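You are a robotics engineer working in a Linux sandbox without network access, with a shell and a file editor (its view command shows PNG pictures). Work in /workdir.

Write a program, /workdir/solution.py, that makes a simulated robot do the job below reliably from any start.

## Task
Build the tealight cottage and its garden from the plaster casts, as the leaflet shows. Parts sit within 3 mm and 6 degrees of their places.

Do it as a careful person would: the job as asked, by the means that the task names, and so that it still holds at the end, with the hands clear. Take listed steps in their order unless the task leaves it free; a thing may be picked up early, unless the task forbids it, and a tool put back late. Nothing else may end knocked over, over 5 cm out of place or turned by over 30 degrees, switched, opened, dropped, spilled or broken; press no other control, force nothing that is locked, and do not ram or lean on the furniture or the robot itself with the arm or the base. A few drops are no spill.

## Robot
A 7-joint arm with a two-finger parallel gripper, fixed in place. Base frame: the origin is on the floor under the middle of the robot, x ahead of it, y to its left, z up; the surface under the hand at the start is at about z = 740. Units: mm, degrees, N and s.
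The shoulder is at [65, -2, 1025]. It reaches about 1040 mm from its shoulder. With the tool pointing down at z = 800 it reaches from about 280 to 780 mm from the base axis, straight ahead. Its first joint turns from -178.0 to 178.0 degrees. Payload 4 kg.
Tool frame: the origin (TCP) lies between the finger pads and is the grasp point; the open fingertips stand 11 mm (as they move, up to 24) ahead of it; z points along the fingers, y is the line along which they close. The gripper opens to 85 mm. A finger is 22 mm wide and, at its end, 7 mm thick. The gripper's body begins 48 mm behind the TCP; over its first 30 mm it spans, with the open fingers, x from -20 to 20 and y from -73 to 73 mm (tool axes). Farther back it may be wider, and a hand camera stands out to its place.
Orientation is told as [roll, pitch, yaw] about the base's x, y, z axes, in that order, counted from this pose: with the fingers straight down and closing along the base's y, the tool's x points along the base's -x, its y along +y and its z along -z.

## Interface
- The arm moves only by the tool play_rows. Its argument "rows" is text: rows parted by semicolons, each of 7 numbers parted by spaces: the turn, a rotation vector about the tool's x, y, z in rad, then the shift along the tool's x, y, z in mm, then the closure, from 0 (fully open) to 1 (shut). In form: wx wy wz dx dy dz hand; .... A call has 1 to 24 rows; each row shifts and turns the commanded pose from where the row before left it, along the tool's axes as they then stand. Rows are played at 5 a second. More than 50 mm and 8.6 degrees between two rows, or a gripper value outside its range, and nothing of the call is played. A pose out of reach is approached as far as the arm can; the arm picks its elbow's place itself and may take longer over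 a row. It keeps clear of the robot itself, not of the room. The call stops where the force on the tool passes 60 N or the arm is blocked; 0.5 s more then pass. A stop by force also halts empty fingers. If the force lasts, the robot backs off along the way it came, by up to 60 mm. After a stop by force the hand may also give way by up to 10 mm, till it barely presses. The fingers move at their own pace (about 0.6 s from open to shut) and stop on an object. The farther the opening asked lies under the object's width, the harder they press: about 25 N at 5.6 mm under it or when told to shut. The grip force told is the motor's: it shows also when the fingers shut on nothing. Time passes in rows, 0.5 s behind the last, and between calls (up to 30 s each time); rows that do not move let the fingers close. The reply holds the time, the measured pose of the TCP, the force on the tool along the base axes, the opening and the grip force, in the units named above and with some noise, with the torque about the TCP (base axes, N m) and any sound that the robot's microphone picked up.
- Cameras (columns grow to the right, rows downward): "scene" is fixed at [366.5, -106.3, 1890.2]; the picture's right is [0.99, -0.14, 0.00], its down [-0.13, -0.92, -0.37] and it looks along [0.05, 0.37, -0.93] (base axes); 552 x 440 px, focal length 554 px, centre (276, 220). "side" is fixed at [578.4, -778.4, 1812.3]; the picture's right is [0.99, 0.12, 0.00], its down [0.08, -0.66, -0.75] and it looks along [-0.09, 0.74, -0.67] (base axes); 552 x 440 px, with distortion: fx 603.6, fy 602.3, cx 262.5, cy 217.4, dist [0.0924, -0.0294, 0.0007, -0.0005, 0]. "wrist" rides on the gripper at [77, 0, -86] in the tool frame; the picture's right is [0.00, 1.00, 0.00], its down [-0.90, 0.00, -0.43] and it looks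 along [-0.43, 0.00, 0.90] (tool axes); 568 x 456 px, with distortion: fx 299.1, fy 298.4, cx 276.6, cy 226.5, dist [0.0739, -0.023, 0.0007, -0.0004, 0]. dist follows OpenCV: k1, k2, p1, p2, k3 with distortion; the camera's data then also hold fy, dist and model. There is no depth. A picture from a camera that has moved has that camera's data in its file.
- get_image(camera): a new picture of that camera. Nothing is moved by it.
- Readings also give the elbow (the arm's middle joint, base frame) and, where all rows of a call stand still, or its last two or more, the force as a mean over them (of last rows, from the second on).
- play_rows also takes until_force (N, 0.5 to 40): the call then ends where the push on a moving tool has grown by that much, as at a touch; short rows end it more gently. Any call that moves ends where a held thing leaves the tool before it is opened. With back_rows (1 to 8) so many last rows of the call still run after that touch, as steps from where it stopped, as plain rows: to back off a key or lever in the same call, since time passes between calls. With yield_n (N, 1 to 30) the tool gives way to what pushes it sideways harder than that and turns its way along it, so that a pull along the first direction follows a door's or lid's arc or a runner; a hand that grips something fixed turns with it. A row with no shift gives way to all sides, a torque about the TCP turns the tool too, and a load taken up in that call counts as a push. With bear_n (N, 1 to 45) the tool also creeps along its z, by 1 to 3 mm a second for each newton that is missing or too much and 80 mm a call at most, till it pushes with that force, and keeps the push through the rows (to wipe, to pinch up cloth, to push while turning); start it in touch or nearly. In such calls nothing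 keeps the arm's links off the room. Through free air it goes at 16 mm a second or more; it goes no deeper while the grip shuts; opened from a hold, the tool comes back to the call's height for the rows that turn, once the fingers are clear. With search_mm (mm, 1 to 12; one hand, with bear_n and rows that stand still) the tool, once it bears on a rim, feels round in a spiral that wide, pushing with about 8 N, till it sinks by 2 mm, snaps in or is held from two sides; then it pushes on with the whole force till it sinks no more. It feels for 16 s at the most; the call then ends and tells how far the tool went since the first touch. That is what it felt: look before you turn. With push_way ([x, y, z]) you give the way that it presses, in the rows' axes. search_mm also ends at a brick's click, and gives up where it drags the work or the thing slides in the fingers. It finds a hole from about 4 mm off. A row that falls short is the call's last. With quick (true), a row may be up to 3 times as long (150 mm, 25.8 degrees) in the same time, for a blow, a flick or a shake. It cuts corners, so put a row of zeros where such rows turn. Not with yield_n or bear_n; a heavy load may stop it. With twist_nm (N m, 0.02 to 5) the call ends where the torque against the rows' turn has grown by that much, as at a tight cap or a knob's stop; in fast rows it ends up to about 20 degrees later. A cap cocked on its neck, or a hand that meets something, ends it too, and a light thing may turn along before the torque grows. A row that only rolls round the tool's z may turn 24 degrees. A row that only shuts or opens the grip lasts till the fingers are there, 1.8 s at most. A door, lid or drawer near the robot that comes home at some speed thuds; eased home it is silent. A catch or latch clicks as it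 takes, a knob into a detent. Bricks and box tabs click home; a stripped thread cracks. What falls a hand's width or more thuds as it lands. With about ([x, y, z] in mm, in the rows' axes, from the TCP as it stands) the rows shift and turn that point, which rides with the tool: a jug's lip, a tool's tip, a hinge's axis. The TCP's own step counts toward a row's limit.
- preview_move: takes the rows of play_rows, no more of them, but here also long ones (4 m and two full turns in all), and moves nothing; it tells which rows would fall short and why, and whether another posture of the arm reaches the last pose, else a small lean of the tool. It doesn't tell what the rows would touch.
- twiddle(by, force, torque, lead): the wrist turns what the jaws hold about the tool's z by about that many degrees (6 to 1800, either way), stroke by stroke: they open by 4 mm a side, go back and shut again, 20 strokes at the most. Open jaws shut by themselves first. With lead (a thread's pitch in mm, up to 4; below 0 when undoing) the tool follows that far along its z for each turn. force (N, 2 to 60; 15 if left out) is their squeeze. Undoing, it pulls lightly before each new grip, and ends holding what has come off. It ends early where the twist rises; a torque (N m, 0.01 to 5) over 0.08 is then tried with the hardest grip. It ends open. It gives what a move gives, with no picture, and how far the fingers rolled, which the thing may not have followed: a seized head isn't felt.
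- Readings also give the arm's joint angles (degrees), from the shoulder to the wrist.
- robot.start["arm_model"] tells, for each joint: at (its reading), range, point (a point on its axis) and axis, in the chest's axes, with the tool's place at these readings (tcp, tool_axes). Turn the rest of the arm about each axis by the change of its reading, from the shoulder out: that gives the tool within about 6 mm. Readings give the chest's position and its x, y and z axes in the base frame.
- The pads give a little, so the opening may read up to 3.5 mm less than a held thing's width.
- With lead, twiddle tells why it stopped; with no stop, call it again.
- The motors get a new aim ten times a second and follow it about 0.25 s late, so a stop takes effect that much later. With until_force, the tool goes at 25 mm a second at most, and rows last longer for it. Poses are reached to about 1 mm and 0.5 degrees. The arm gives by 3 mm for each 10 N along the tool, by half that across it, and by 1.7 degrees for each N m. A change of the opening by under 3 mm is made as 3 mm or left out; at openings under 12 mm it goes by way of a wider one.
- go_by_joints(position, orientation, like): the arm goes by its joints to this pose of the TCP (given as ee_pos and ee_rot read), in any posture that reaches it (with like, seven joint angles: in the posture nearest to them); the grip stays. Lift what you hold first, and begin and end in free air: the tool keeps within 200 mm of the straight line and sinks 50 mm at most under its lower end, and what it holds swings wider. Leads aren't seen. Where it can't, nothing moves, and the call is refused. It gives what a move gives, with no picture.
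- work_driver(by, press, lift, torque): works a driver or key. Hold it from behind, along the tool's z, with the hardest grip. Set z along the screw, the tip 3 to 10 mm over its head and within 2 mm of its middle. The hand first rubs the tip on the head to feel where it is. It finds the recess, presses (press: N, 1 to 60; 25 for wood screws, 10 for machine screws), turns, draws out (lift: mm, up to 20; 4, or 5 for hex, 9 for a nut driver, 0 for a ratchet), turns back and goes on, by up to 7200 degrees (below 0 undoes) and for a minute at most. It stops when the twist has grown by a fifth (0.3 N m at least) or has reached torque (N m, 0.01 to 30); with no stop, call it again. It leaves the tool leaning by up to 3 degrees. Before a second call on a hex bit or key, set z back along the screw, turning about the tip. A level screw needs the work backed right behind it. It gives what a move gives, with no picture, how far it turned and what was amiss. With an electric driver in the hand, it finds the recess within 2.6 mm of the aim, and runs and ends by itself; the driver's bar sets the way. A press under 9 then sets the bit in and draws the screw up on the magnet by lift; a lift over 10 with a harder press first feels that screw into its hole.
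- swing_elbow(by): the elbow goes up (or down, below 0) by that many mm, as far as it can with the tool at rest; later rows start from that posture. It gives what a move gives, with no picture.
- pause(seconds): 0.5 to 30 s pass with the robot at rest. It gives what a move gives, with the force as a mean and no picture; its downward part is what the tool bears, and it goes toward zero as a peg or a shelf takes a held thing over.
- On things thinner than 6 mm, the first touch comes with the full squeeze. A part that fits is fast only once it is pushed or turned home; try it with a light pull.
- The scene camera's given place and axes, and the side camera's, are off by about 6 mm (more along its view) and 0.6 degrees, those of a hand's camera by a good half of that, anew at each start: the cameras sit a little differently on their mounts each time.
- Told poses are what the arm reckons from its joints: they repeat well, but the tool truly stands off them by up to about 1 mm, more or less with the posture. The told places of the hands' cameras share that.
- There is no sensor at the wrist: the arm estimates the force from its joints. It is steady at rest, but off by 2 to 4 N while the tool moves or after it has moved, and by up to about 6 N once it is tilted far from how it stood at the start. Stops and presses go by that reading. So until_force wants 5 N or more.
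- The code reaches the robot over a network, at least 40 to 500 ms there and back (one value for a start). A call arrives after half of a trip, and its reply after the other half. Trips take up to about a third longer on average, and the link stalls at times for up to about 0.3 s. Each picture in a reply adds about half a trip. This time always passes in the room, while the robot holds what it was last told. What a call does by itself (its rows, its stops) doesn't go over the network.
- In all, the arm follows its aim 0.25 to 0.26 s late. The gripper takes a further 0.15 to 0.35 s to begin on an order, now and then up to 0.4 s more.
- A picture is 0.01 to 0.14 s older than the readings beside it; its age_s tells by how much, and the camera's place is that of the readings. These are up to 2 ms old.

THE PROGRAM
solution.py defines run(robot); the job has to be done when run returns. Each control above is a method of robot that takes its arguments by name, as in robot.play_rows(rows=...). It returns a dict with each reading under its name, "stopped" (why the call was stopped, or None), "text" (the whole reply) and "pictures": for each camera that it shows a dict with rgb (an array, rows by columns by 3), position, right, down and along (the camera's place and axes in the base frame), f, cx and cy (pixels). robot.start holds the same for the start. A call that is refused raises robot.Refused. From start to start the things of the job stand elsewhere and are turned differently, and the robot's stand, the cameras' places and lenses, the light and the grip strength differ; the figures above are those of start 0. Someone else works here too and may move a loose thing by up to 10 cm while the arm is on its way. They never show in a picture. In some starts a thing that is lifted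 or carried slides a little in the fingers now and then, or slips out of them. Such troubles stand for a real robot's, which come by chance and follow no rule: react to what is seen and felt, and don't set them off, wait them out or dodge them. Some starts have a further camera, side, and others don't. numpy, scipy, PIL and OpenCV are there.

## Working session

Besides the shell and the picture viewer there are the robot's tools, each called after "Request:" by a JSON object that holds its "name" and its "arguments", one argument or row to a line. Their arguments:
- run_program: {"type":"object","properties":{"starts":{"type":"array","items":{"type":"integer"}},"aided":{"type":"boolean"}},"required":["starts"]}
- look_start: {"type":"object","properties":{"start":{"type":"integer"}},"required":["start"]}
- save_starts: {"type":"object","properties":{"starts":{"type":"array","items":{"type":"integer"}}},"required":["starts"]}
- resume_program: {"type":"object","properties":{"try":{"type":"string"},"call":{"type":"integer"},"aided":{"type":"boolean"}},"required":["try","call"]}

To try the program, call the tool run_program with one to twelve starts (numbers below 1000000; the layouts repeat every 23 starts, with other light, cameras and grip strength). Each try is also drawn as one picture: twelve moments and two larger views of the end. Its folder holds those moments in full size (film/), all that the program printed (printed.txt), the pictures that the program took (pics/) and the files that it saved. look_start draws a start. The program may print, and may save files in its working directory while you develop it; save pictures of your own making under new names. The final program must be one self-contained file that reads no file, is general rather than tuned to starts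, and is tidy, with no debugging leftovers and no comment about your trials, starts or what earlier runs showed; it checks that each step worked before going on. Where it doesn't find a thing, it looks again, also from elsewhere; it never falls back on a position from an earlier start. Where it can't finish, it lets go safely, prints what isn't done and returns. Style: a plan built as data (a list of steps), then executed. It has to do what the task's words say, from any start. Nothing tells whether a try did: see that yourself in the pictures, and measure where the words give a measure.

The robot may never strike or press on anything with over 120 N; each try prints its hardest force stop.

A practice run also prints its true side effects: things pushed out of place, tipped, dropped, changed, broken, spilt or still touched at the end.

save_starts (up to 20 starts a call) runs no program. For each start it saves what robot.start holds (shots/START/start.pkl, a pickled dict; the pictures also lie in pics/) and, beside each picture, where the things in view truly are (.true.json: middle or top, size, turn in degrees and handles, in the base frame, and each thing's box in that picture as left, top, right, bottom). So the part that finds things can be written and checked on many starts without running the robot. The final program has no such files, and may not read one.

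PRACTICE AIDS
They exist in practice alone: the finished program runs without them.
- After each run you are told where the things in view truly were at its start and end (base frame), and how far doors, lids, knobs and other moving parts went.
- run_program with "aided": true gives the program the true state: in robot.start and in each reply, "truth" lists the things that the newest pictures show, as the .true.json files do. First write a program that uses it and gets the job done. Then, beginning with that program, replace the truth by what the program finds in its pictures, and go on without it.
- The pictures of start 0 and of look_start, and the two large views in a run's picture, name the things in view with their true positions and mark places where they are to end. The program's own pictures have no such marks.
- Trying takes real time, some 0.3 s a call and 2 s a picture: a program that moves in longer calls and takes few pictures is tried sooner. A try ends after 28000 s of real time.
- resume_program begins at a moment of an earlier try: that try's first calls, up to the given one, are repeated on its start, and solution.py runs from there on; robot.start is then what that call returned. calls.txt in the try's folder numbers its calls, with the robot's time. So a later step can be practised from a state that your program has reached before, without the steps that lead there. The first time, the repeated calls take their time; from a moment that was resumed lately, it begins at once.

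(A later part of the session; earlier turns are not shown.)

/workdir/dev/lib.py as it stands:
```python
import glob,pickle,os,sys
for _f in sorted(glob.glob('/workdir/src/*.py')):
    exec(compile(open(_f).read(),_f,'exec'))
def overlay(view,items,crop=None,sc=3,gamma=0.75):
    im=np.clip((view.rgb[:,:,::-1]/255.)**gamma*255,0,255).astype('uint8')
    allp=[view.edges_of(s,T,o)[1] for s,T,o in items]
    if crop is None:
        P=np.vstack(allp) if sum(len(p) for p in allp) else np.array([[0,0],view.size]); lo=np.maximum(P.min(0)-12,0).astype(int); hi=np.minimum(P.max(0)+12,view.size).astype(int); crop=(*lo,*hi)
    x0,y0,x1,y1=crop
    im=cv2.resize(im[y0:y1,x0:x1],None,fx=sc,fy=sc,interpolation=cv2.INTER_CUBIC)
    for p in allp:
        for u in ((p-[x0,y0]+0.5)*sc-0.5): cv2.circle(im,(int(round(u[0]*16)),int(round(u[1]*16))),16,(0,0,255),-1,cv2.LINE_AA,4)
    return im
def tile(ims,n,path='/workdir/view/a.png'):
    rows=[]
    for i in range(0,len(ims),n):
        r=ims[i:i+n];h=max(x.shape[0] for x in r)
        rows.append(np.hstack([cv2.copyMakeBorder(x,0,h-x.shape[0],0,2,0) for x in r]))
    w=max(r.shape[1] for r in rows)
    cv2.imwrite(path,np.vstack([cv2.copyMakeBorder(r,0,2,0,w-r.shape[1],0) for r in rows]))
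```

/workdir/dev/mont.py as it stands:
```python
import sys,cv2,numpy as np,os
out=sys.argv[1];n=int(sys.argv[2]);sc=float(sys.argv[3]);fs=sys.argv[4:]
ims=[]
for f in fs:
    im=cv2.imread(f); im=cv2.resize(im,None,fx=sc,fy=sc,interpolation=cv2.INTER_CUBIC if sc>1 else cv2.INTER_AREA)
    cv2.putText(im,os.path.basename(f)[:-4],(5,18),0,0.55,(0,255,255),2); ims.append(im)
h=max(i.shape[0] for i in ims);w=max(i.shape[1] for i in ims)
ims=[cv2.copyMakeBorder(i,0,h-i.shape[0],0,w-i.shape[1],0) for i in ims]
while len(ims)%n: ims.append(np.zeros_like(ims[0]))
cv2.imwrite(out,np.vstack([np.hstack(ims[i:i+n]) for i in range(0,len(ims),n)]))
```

View /workdir/view/a.png

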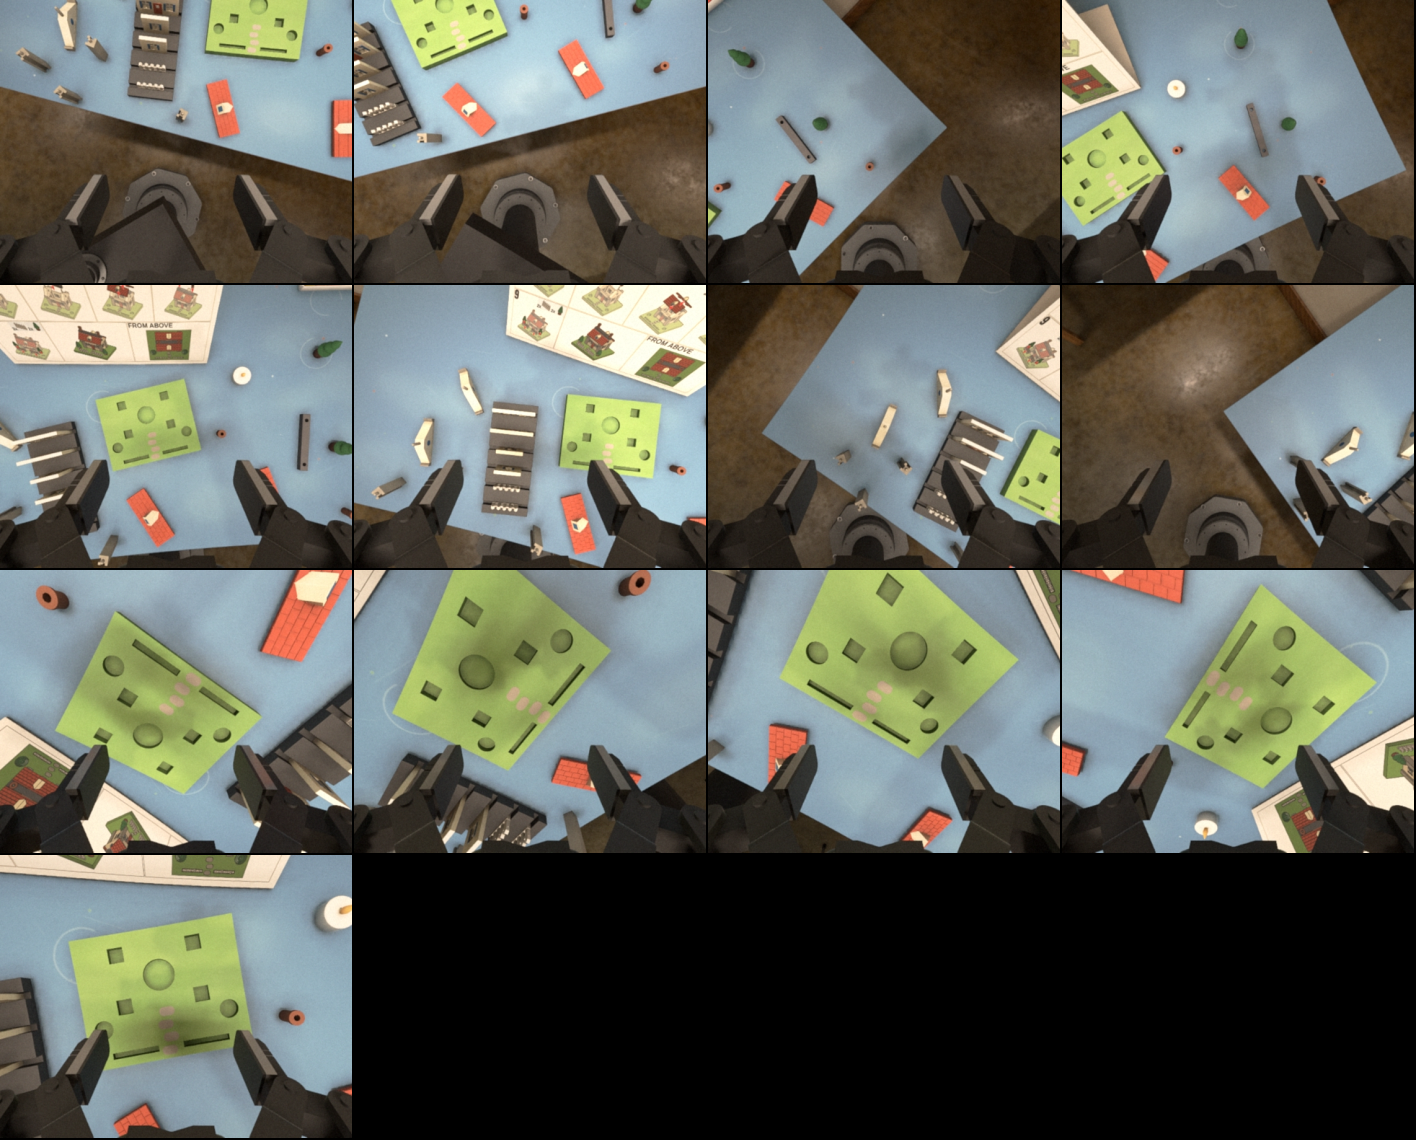

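```bash
cd /workdir && python3 dev/mont.py view/a.png 4 0.75 $(for i in 0 1 2 3 4 5 6 7 8 9 10 11; do echo shots/$i/pics/000_scene.png; done); python3 - <<'E'
import json,numpy as np,pickle
for s in range(23):
    th={}
    import glob
    for f in glob.glob(f'/workdir/shots/{s}/pics/*.true.json'):
        for t in json.load(open(f))['things']:
            th[(t['name'],tuple(t['centre']))]=t
    b=[t for t in th.values() if t['name']=='garden base'][0]
    c=np.array(b['centre'][:2])-(60,0);az=np.degrees(np.arctan2(c[1],c[0]))
    st=pickle.load(open(f'/workdir/shots/{s}/start.pkl','rb'))
    print(s,'base r=%.0f az=%.0f yaw=%.0f  back-dir rel radial=%.0f'%(np.hypot(*c),az,b['yaw'],(b['yaw']+90-az+180)%360-180),list(st['pictures']),st['ee_pos'],'sh z',st['chest position'][2])
E
```

```text
0 base r=433 az=39 yaw=-106  back-dir rel radial=-55 ['scene', 'wrist', 'side'] [160.5, 430.5, 1041.6] sh z 1024.8
1 base r=532 az=48 yaw=-124  back-dir rel radial=-82 ['scene', 'wrist', 'side'] [414.6, 239.4, 1067.9] sh z 1024.9
2 base r=425 az=-8 yaw=-93  back-dir rel radial=5 ['scene', 'wrist', 'side'] [322.5, 272.9, 1041.7] sh z 1024.7
3 base r=625 az=48 yaw=-44  back-dir rel radial=-2 ['scene', 'wrist', 'side'] [404.1, 295.4, 993.3] sh z 1024.8
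4 base r=506 az=37 yaw=-52  back-dir rel radial=1 ['scene', 'wrist', 'side'] [38.3, 465.0, 1017.6] sh z 1024.6
5 base r=675 az=44 yaw=-36  back-dir rel radial=10 ['scene', 'wrist', 'side'] [480.8, 117.8, 1038.9] sh z 1024.8
6 base r=515 az=38 yaw=-101  back-dir rel radial=-49 ['scene', 'wrist', 'side'] [217.4, 430.0, 983.6] sh z 1024.8
7 base r=521 az=43 yaw=40  back-dir rel radial=87 ['scene', 'wrist', 'side'] [123.2, 442.8, 1026.1] sh z 1024.8
8 base r=556 az=37 yaw=44  back-dir rel radial=97 ['scene', 'wrist', 'side'] [-4.1, 376.3, 1066.5] sh z 1024.7
9 base r=561 az=39 yaw=-49  back-dir rel radial=2 ['scene', 'wrist', 'side'] [183.5, 422.9, 995.0] sh z 1024.7
10 base r=455 az=29 yaw=-134  back-dir rel radial=-73 ['scene', 'wrist', 'side'] [341.6, 308.0, 996.8] sh z 1024.6
11 base r=490 az=41 yaw=149  back-dir rel radial=-162 ['scene', 'wrist', 'side'] [514.4, 175.2, 991.9] sh z 1024.7
12 base r=412 az=30 yaw=-104  back-dir rel radial=-44 ['scene', 'wrist', 'side'] [356.8, 290.2, 1041.8] sh z 1024.8
13 base r=579 az=50 yaw=-51  back-dir rel radial=-11 ['scene', 'wrist', 'side'] [348.4, 300.4, 1064.8] sh z 1024.8
14 base r=465 az=45 yaw=-43  back-dir rel radial=2 ['scene', 'wrist', 'side'] [159.7, 418.3, 1085.3] sh z 1024.9
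15 base r=477 az=44 yaw=41  back-dir rel radial=87 ['scene', 'wrist', 'side'] [262.9, 376.9, 1058.9] sh z 1024.9
16 base r=525 az=51 yaw=-49  back-dir rel radial=-10 ['scene', 'wrist', 'side'] [303.2, 346.4, 1086.6] sh z 1024.8
17 base r=452 az=30 yaw=-133  back-dir rel radial=-73 ['scene', 'wrist', 'side'] [326.8, 323.2, 1076.5] sh z 1024.8
18 base r=520 az=41 yaw=-41  back-dir rel radial=8 ['scene', 'wrist', 'side'] [306.5, 407.4, 1022.1] sh z 1024.8
19 base r=385 az=40 yaw=130  back-dir rel radial=180 ['scene', 'wrist', 'side'] [450.6, 92.1, 1088.5] sh z 1024.6
20 base r=564 az=19 yaw=-89  back-dir rel radial=-18 ['scene', 'wrist', 'side'] [545.0, -103.3, 982.0] sh z 1024.9
21 base r=528 az=42 yaw=-78  back-dir rel radial=-30 ['scene', 'wrist', 'side'] [232.6, 396.4, 982.3] sh z 1024.7
22 base r=482 az=38 yaw=-70  back-dir rel radial=-18 ['scene', 'wrist', 'side'] [370.6, 272.7, 1019.1] sh z 1024.9
```

View /workdir/view/a.png

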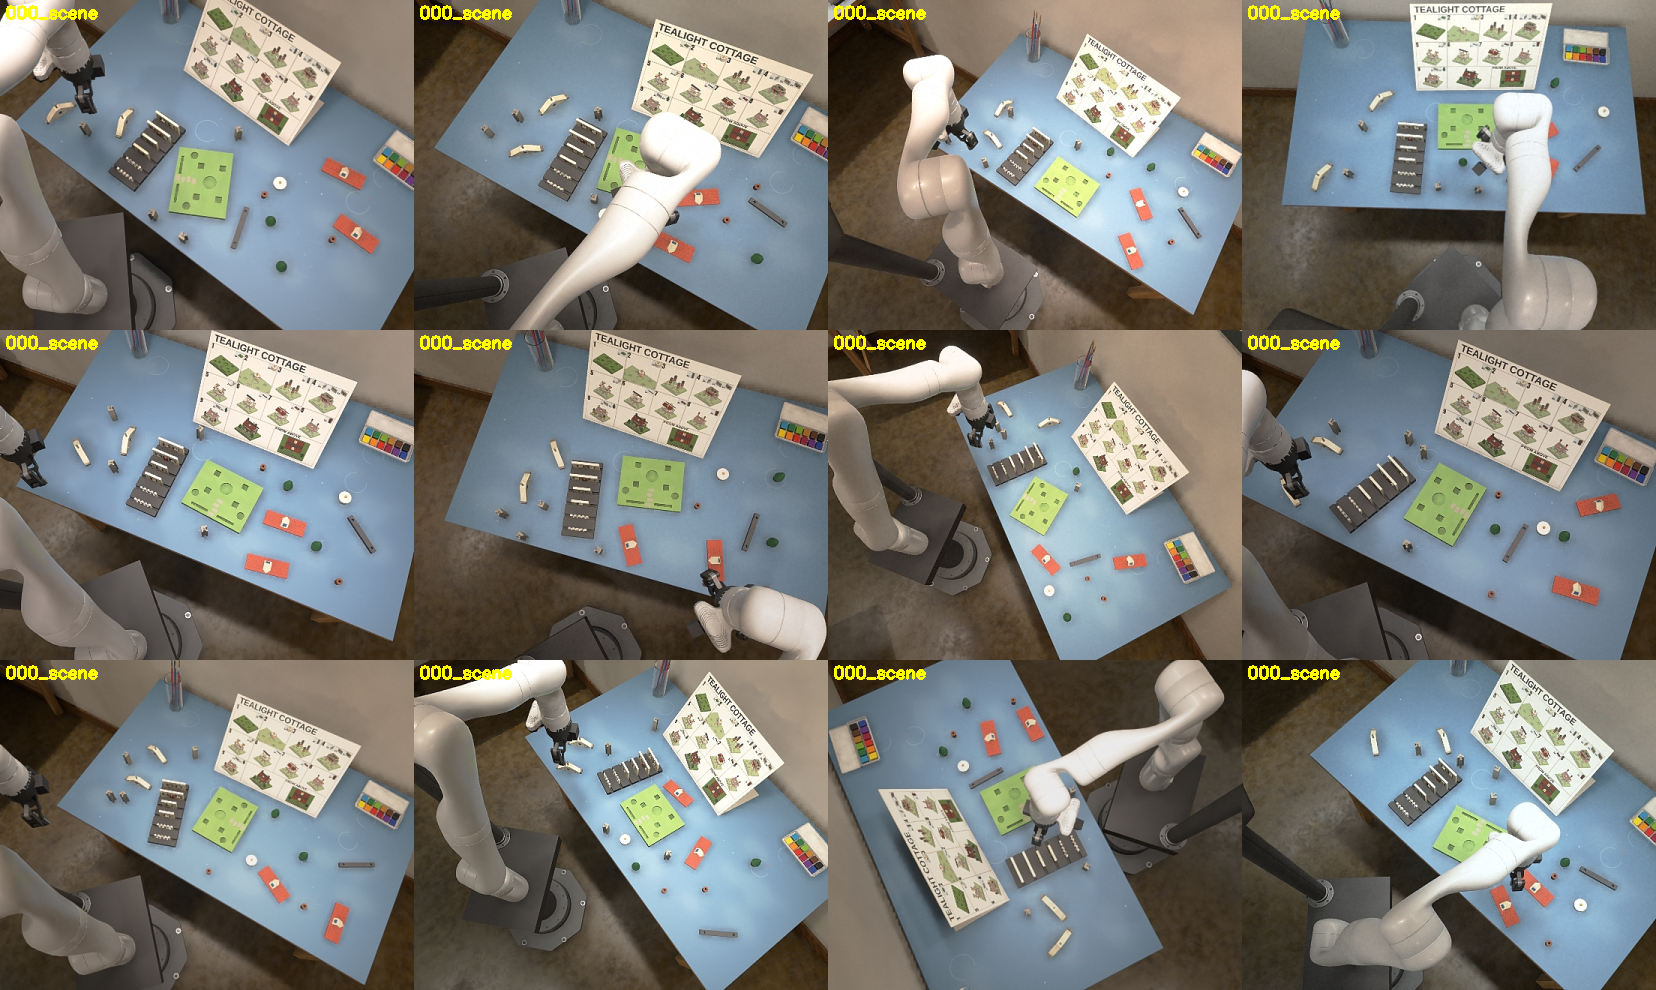

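Request:
{"name": "run_program", "arguments": {
  "starts": [0,2,3,6,9,10]
}}

```text
start 0: the program ran to its end; ended at 69 s after 37 calls; force stops 0; side effects: none; picture: runs/008_start0/film.png
truly, at the start (base frame, mm): garden base middle [398.0, 271.0, 748.0], turned -106.0 degrees; battery tealight middle [620.0, 233.0, 757.0], turned -88.0 degrees; corner post middle [326.0, 112.0, 776.0], turned -40.0 degrees; corner post middle [250.0, 188.0, 776.0], turned 152.0 degrees; corner post middle [526.0, 398.0, 776.0], turned -84.0 degrees; corner post middle [74.0, 480.0, 776.0], turned 148.0 degrees; picket fence middle [180.0, 322.0, 764.0], turned -45.0 degrees; picket fence middle [209.0, 350.0, 764.0], turned -45.0 degrees; side wall middle [237.0, 378.0, 776.0], turned -45.0 degrees; side wall middle [265.0, 407.0, 776.0], turned -45.0 degrees; door wall middle [293.0, 435.0, 776.0], turned -45.0 degrees; window wall middle [322.0, 463.0, 776.0], turned -45.0 degrees; cottage gable middle [-9.0, 564.0, 770.0], turned -60.0 degrees; roof slab middle [801.0, 61.0, 754.0], turned -47.0 degrees; chimney pot middle [569.0, 205.0, 752.0], turned -111.0 degrees; potted fir middle [576.0, 1.0, 769.0], turned -29.0 degrees
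truly, at the end (base frame, mm): garden base middle [398.0, 271.0, 748.0], turned -106.0 degrees; battery tealight middle [620.0, 233.0, 757.0], turned -88.0 degrees; corner post middle [326.0, 112.0, 776.0], turned -40.0 degrees; corner post middle [250.0, 188.0, 776.0], turned 152.0 degrees; corner post middle [526.0, 398.0, 776.0], turned -84.0 degrees; corner post middle [74.0, 480.0, 776.0], turned 148.0 degrees; picket fence middle [180.0, 322.0, 764.0], turned -45.0 degrees; picket fence middle [209.0, 350.0, 764.0], turned -45.0 degrees; side wall middle [237.0, 378.0, 776.0], turned -45.0 degrees; side wall middle [265.0, 407.0, 776.0], turned -45.0 degrees; door wall middle [293.0, 435.0, 776.0], turned -45.0 degrees; window wall middle [322.0, 463.0, 776.0], turned -45.0 degrees; cottage gable middle [-9.0, 564.0, 770.0], turned -60.0 degrees; roof slab middle [801.0, 61.0, 754.0], turned -47.0 degrees; chimney pot middle [569.0, 205.0, 752.0], turned -111.0 degrees; potted fir middle [576.0, 1.0, 769.0], turned -29.0 degrees

start 2: the program ran to its end; ended at 90 s after 40 calls; force stops 0; side effects: none; picture: runs/008_start2/film.png
truly, at the start (base frame, mm): garden base middle [481.0, -56.0, 748.0], turned -93.0 degrees; battery tealight middle [708.0, -441.0, 757.0], turned -3.0 degrees; corner post middle [619.0, 311.0, 776.0], turned -164.0 degrees; corner post middle [374.0, 260.0, 776.0], turned 58.0 degrees; corner post middle [372.0, 451.0, 776.0], turned -170.0 degrees; corner post middle [647.0, -3.0, 776.0], turned 59.0 degrees; picket fence middle [394.0, 159.0, 764.0], turned -95.0 degrees; picket fence middle [434.0, 155.0, 764.0], turned -95.0 degrees; side wall middle [474.0, 152.0, 776.0], turned -95.0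 degrees; side wall middle [514.0, 148.0, 776.0], turned -95.0 degrees; door wall middle [554.0, 144.0, 776.0], turned -95.0 degrees; window wall middle [593.0, 140.0, 776.0], turned -95.0 degrees; cottage gable middle [485.0, 308.0, 770.0], turned 167.0 degrees; roof slab middle [399.0, -376.0, 754.0], turned -129.0 degrees; chimney pot middle [607.0, -169.0, 752.0], turned 168.0 degrees; potted fir middle [730.0, -293.0, 769.0], turned -111.0 degrees
truly, at the end (base frame, mm): garden base middle [481.0, -56.0, 748.0], turned -93.0 degrees; battery tealight middle [708.0, -441.0, 757.0], turned -3.0 degrees; corner post middle [619.0, 311.0, 776.0], turned -164.0 degrees; corner post middle [374.0, 260.0, 776.0], turned 58.0 degrees; corner post middle [372.0, 451.0, 776.0], turned -170.0 degrees; corner post middle [647.0, -3.0, 776.0], turned 59.0 degrees; picket fence middle [394.0, 159.0, 764.0], turned -95.0 degrees; picket fence middle [434.0, 155.0, 764.0], turned -95.0 degrees; side wall middle [474.0, 152.0, 776.0], turned -95.0 degrees; side wall middle [514.0, 148.0, 776.0], turned -95.0 degrees; door wall middle [554.0, 144.0, 776.0], turned -95.0 degrees; window wall middle [593.0, 140.0, 776.0], turned -95.0 degrees; cottage gable middle [485.0, 308.0, 770.0], turned 167.0 degrees; roof slab middle [399.0, -376.0, 754.0], turned -129.0 degrees; chimney pot middle [607.0, -169.0, 752.0], turned 168.0 degrees; potted fir middle [730.0, -293.0, 769.0], turned -111.0 degrees
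None [ 0.3  2.2 -0.4  0.2  0.1 -0. ] [144.  52.  -0.] 20.4
None [ 0.5  0.7 -1.5 -0.1  0.1  0.1] [144.  52.  -0.] 16.7
None [ 1.4  1.  -0.1  0.   0.   0.3] [ 218.   69. -135.] -108.9
None [ 1.1  1.3 -0.3  0.   0.   0.3] [ 277.   47. -135.] -99.9
None [-2.1 -0.5 -0.3 -0.1 -0.1 -0.1] [409.   6.  -0.] 26.3
None [-1.6  0.3  0.8  0.1  0.1 -0.1] [189.  78.  -0.] 9.7

start 3: the program ran to its end; ended at 72 s after 38 calls; force stops 0; side effects: none; picture: runs/008_start3/film.png
truly, at the start (base frame, mm): garden base middle [476.0, 466.0, 748.0], turned -44.0 degrees; battery tealight middle [857.0, 176.0, 757.0], turned 168.0 degrees; corner post middle [74.0, 611.0, 776.0], turned -146.0 degrees; corner post middle [344.0, 281.0, 776.0], turned 151.0 degrees; corner post middle [257.0, 378.0, 776.0], turned -31.0 degrees; corner post middle [214.0, 703.0, 776.0], turned 115.0 degrees; picket fence middle [182.0, 455.0, 764.0], turned -48.0 degrees; picket fence middle [212.0, 481.0, 764.0], turned -48.0 degrees; side wall middle [242.0, 508.0, 776.0], turned -48.0 degrees; side wall middle [272.0, 535.0, 776.0], turned -48.0 degrees; door wall middle [302.0, 561.0, 776.0], turned -48.0 degrees; window wall middle [332.0, 588.0, 776.0], turned -48.0 degrees; cottage gable middle [324.0, 743.0, 770.0], turned 87.0 degrees; roof slab middle [639.0, 271.0, 754.0], turned 163.0 degrees; chimney pot middle [444.0, 235.0, 752.0], turned -47.0 degrees; potted fir middle [375.0, 383.0, 769.0], turned 21.0 degrees
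truly, at the end (base frame, mm): garden base middle [476.0, 466.0, 748.0], turned -44.0 degrees; battery tealight middle [857.0, 176.0, 757.0], turned 168.0 degrees; corner post middle [74.0, 611.0, 776.0], turned -146.0 degrees; corner post middle [344.0, 281.0, 776.0], turned 151.0 degrees; corner post middle [257.0, 378.0, 776.0], turned -31.0 degrees; corner post middle [214.0, 703.0, 776.0], turned 115.0 degrees; picket fence middle [182.0, 455.0, 764.0], turned -48.0 degrees; picket fence middle [212.0, 481.0, 764.0], turned -48.0 degrees; side wall middle [242.0, 508.0, 776.0], turned -48.0 degrees; side wall middle [272.0, 535.0, 776.0], turned -48.0 degrees; door wall middle [302.0, 561.0, 776.0], turned -48.0 degrees; window wall middle [332.0, 588.0, 776.0], turned -48.0 degrees; cottage gable middle [324.0, 743.0, 770.0], turned 87.0 degrees; roof slab middle [639.0, 271.0, 754.0], turned 163.0 degrees; chimney pot middle [444.0, 235.0, 752.0], turned -47.0 degrees; potted fir middle [375.0, 383.0, 769.0], turned 21.0 degrees
None [ 0.3  0.7 -1.8 -0.1  0.3  0. ] [361.  44.  -0.] -6.5

start 6: the program ran to its end; ended at 78 s after 38 calls; force stops 0; side effects: none; picture: runs/008_start6/film.png
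truly, at the start (base frame, mm): garden base middle [467.0, 315.0, 748.0], turned -101.0 degrees; battery tealight middle [614.0, 14.0, 757.0], turned -51.0 degrees; corner post middle [168.0, 589.0, 776.0], turned 151.0 degrees; corner post middle [178.0, 498.0, 776.0], turned -56.0 degrees; corner post middle [211.0, 563.0, 776.0], turned 97.0 degrees; corner post middle [591.0, 435.0, 776.0], turned 83.0 degrees; picket fence middle [244.0, 381.0, 764.0], turned -45.0 degrees; picket fence middle [272.0, 409.0, 764.0], turned -45.0 degrees; side wall middle [301.0, 438.0, 776.0], turned -45.0 degrees; side wall middle [329.0, 466.0, 776.0], turned -45.0 degrees; door wall middle [357.0, 495.0, 776.0], turned -45.0 degrees; window wall middle [385.0, 523.0, 776.0], turned -45.0 degrees; cottage gable middle [152.0, 703.0, 770.0], turned 60.0 degrees; roof slab middle [565.0, 118.0, 754.0], turned -28.0 degrees; chimney pot middle [812.0, 58.0, 752.0], turned 146.0 degrees; potted fir middle [704.0, -48.0, 769.0], turned 43.0 degrees
truly, at the end (base frame, mm): garden base middle [467.0, 315.0, 748.0], turned -101.0 degrees; battery tealight middle [614.0, 14.0, 757.0], turned -51.0 degrees; corner post middle [168.0, 589.0, 776.0], turned 151.0 degrees; corner post middle [178.0, 498.0, 776.0], turned -56.0 degrees; corner post middle [211.0, 563.0, 776.0], turned 97.0 degrees; corner post middle [591.0, 435.0, 776.0], turned 83.0 degrees; picket fence middle [244.0, 381.0, 764.0], turned -45.0 degrees; picket fence middle [272.0, 409.0, 764.0], turned -45.0 degrees; side wall middle [301.0, 438.0, 776.0], turned -45.0 degrees; side wall middle [329.0, 466.0, 776.0], turned -45.0 degrees; door wall middle [357.0, 495.0, 776.0], turned -45.0 degrees; window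 wall middle [385.0, 523.0, 776.0], turned -45.0 degrees; cottage gable middle [152.0, 703.0, 770.0], turned 60.0 degrees; roof slab middle [565.0, 118.0, 754.0], turned -28.0 degrees; chimney pot middle [812.0, 58.0, 752.0], turned 146.0 degrees; potted fir middle [704.0, -48.0, 769.0], turned 43.0 degrees
None [-1.8 -0.1 -0.3 -0.1  0.  -0.1] [330.  13.  -0.] 8.3

start 9: the program ran to its end; ended at 78 s after 37 calls; force stops 0; side effects: none; picture: runs/008_start9/film.png
truly, at the start (base frame, mm): garden base middle [494.0, 355.0, 748.0], turned -49.0 degrees; battery tealight middle [409.0, 238.0, 757.0], turned -141.0 degrees; corner post middle [567.0, 199.0, 776.0], turned -87.0 degrees; corner post middle [452.0, 751.0, 776.0], turned -20.0 degrees; corner post middle [281.0, 599.0, 776.0], turned -136.0 degrees; corner post middle [335.0, 261.0, 776.0], turned 162.0 degrees; picket fence middle [301.0, 463.0, 764.0], turned -55.0 degrees; picket fence middle [334.0, 486.0, 764.0], turned -55.0 degrees; side wall middle [366.0, 509.0, 776.0], turned -55.0 degrees; side wall middle [399.0, 532.0, 776.0], turned -55.0 degrees; door wall middle [432.0, 555.0, 776.0], turned -55.0 degrees; window wall middle [465.0, 578.0, 776.0], turned -55.0 degrees; cottage gable middle [159.0, 622.0, 770.0], turned 88.0 degrees; roof slab middle [680.0, 236.0, 754.0], turned -115.0 degrees; chimney pot middle [711.0, 105.0, 752.0], turned -112.0 degrees; potted fir middle [880.0, 229.0, 769.0], turned 136.0 degrees
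truly, at the end (base frame, mm): garden base middle [494.0, 355.0, 748.0], turned -49.0 degrees; battery tealight middle [409.0, 238.0, 757.0], turned -141.0 degrees; corner post middle [567.0, 199.0, 776.0], turned -87.0 degrees; corner post middle [452.0, 751.0, 776.0], turned -20.0 degrees; corner post middle [281.0, 599.0, 776.0], turned -136.0 degrees; corner post middle [335.0, 261.0, 776.0], turned 162.0 degrees; picket fence middle [301.0, 463.0, 764.0], turned -55.0 degrees; picket fence middle [334.0, 486.0, 764.0], turned -55.0 degrees; side wall middle [366.0, 509.0, 776.0], turned -55.0 degrees; side wall middle [399.0, 532.0, 776.0], turned -55.0 degrees; door wall middle [432.0, 555.0, 776.0], turned -55.0 degrees; window wall middle [465.0, 578.0, 776.0], turned -55.0 degrees; cottage gable middle [159.0, 622.0, 770.0], turned 88.0 degrees; roof slab middle [680.0, 236.0, 754.0], turned -115.0 degrees; chimney pot middle [711.0, 105.0, 752.0], turned -112.0 degrees; potted fir middle [880.0, 229.0, 769.0], turned 136.0 degrees
None [-0.6  1.5  0.3  0.  -0.1  0.2] [154.  61. -45.] -36.9
None [-1.9  0.1  0.1 -0.3  0.  -0.1] [287.  17.  -0.] 5.6

start 10: the program ran to its end; ended at 72 s after 38 calls; force stops 0; side effects: none; picture: runs/008_start10/film.png
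truly, at the start (base frame, mm): garden base middle [459.0, 218.0, 748.0], turned -134.0 degrees; battery tealight middle [669.0, 166.0, 757.0], turned 0.0 degrees; corner post middle [183.0, 358.0, 776.0], turned 169.0 degrees; corner post middle [290.0, 237.0, 776.0], turned 48.0 degrees; corner post middle [301.0, 141.0, 776.0], turned -141.0 degrees; corner post middle [312.0, 548.0, 776.0], turned 34.0 degrees; picket fence middle [241.0, 298.0, 764.0], turned -46.0 degrees; picket fence middle [269.0, 326.0, 764.0], turned -46.0 degrees; side wall middle [298.0, 354.0, 776.0], turned -46.0 degrees; side wall middle [326.0, 382.0, 776.0], turned -46.0 degrees; door wall middle [355.0, 410.0, 776.0], turned -46.0 degrees; window wall middle [384.0, 438.0, 776.0], turned -46.0 degrees; cottage gable middle [189.0, 604.0, 770.0], turned -21.0 degrees; roof slab middle [509.0, -51.0, 754.0], turned 135.0 degrees; chimney pot middle [739.0, 71.0, 752.0], turned -117.0 degrees; potted fir middle [749.0, 141.0, 769.0], turned -23.0 degrees
truly, at the end (base frame, mm): garden base middle [459.0, 218.0, 748.0], turned -134.0 degrees; battery tealight middle [669.0, 166.0, 757.0], turned 0.0 degrees; corner post middle [183.0, 358.0, 776.0], turned 169.0 degrees; corner post middle [290.0, 237.0, 776.0], turned 48.0 degrees; corner post middle [301.0, 141.0, 776.0], turned -141.0 degrees; corner post middle [312.0, 548.0, 776.0], turned 34.0 degrees; picket fence middle [241.0, 298.0, 764.0], turned -46.0 degrees; picket fence middle [269.0, 326.0, 764.0], turned -46.0 degrees; side wall middle [298.0, 354.0, 776.0], turned -46.0 degrees; side wall middle [326.0, 382.0, 776.0], turned -46.0 degrees; door wall middle [355.0, 410.0, 776.0], turned -46.0 degrees; window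 wall middle [384.0, 438.0, 776.0], turned -46.0 degrees; cottage gable middle [189.0, 604.0, 770.0], turned -21.0 degrees; roof slab middle [509.0, -51.0, 754.0], turned 135.0 degrees; chimney pot middle [739.0, 71.0, 752.0], turned -117.0 degrees; potted fir middle [749.0, 141.0, 769.0], turned -23.0 degrees
None [-0.2  0.6 -1.7 -0.1  0.   0.3] [144.  52.  -0.] 15.8
None [ 0.  -1.5 -0.  -0.2 -0.1 -0.2] [144.  52.  -0.] 5.0
None [ 0.7  1.8 -0.3 -0.1  0.  -0.2] [ 198.   71. -135.] -116.0
None [ 0.7  1.4  0.4 -0.1  0.  -0.2] [ 254.   49. -135.] -108.9
None [-2.  -0.6 -0.3  0.1 -0.2 -0.3] [387.   8.  -0.] 12.1
```

```bash
cd /workdir && cat > dev/s2.py <<'E'
exec(open('/workdir/dev/lib.py').read())
ims=[]
for r in sorted(glob.glob('runs/00[78]*')):
    log,K=pickle.load(open(r+'/log.pkl','rb'))
    S=[l for l in log if l[0]=='survey']
    bl=[]
    for l in S:
        im=cv2.blur(l[1].astype(np.float32),(3,3));bl.append((im[...,2]-im[...,0])/(im[...,2]+im[...,0]+10))
    k=int(np.argmax([(b>0.08).sum() for b in bl]))
    print(r,len(S),K['f'],[round(float(np.median(b[b>0.06])),2) for b in bl])
    k=len(S)-3
    ims+=[cv2.resize(S[k][1][:,:,::-1],None,fx=0.7,fy=0.7,interpolation=cv2.INTER_AREA),cv2.resize(cv2.applyColorMap(np.clip(bl[k]*400+128,0,255).astype('uint8'),cv2.COLORMAP_JET),None,fx=0.7,fy=0.7,interpolation=cv2.INTER_AREA)]
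tile(ims,4)
E
python3 dev/s2.py
```

```text
runs/007_start5 8 299.1 [0.1, 0.11, 0.09, 0.09, 0.1, 0.1, 0.09, 0.09]
runs/008_start0 11 299.1 [0.15, 0.15, 0.16, 0.15, 0.14, 0.14, 0.14, 0.14, 0.14, 0.13, 0.14]
runs/008_start10 11 299.1 [0.14, 0.14, 0.14, 0.14, 0.13, 0.13, 0.13, 0.13, 0.12, 0.12, 0.13]
runs/008_start2 12 299.1 [0.15, 0.16, 0.16, 0.16, 0.16, 0.15, 0.16, 0.16, 0.15, 0.16, 0.16, 0.15]
runs/008_start3 11 299.1 [0.16, 0.17, 0.16, 0.16, 0.14, 0.15, 0.15, 0.16, 0.16, 0.15, 0.15]
runs/008_start6 11 299.1 [0.15, 0.16, 0.16, 0.16, 0.16, 0.15, 0.16, 0.16, 0.16, 0.15, 0.15]
runs/008_start9 11 299.1 [0.14, 0.14, 0.14, 0.14, 0.14, 0.13, 0.14, 0.14, 0.14, 0.14, 0.14]
```

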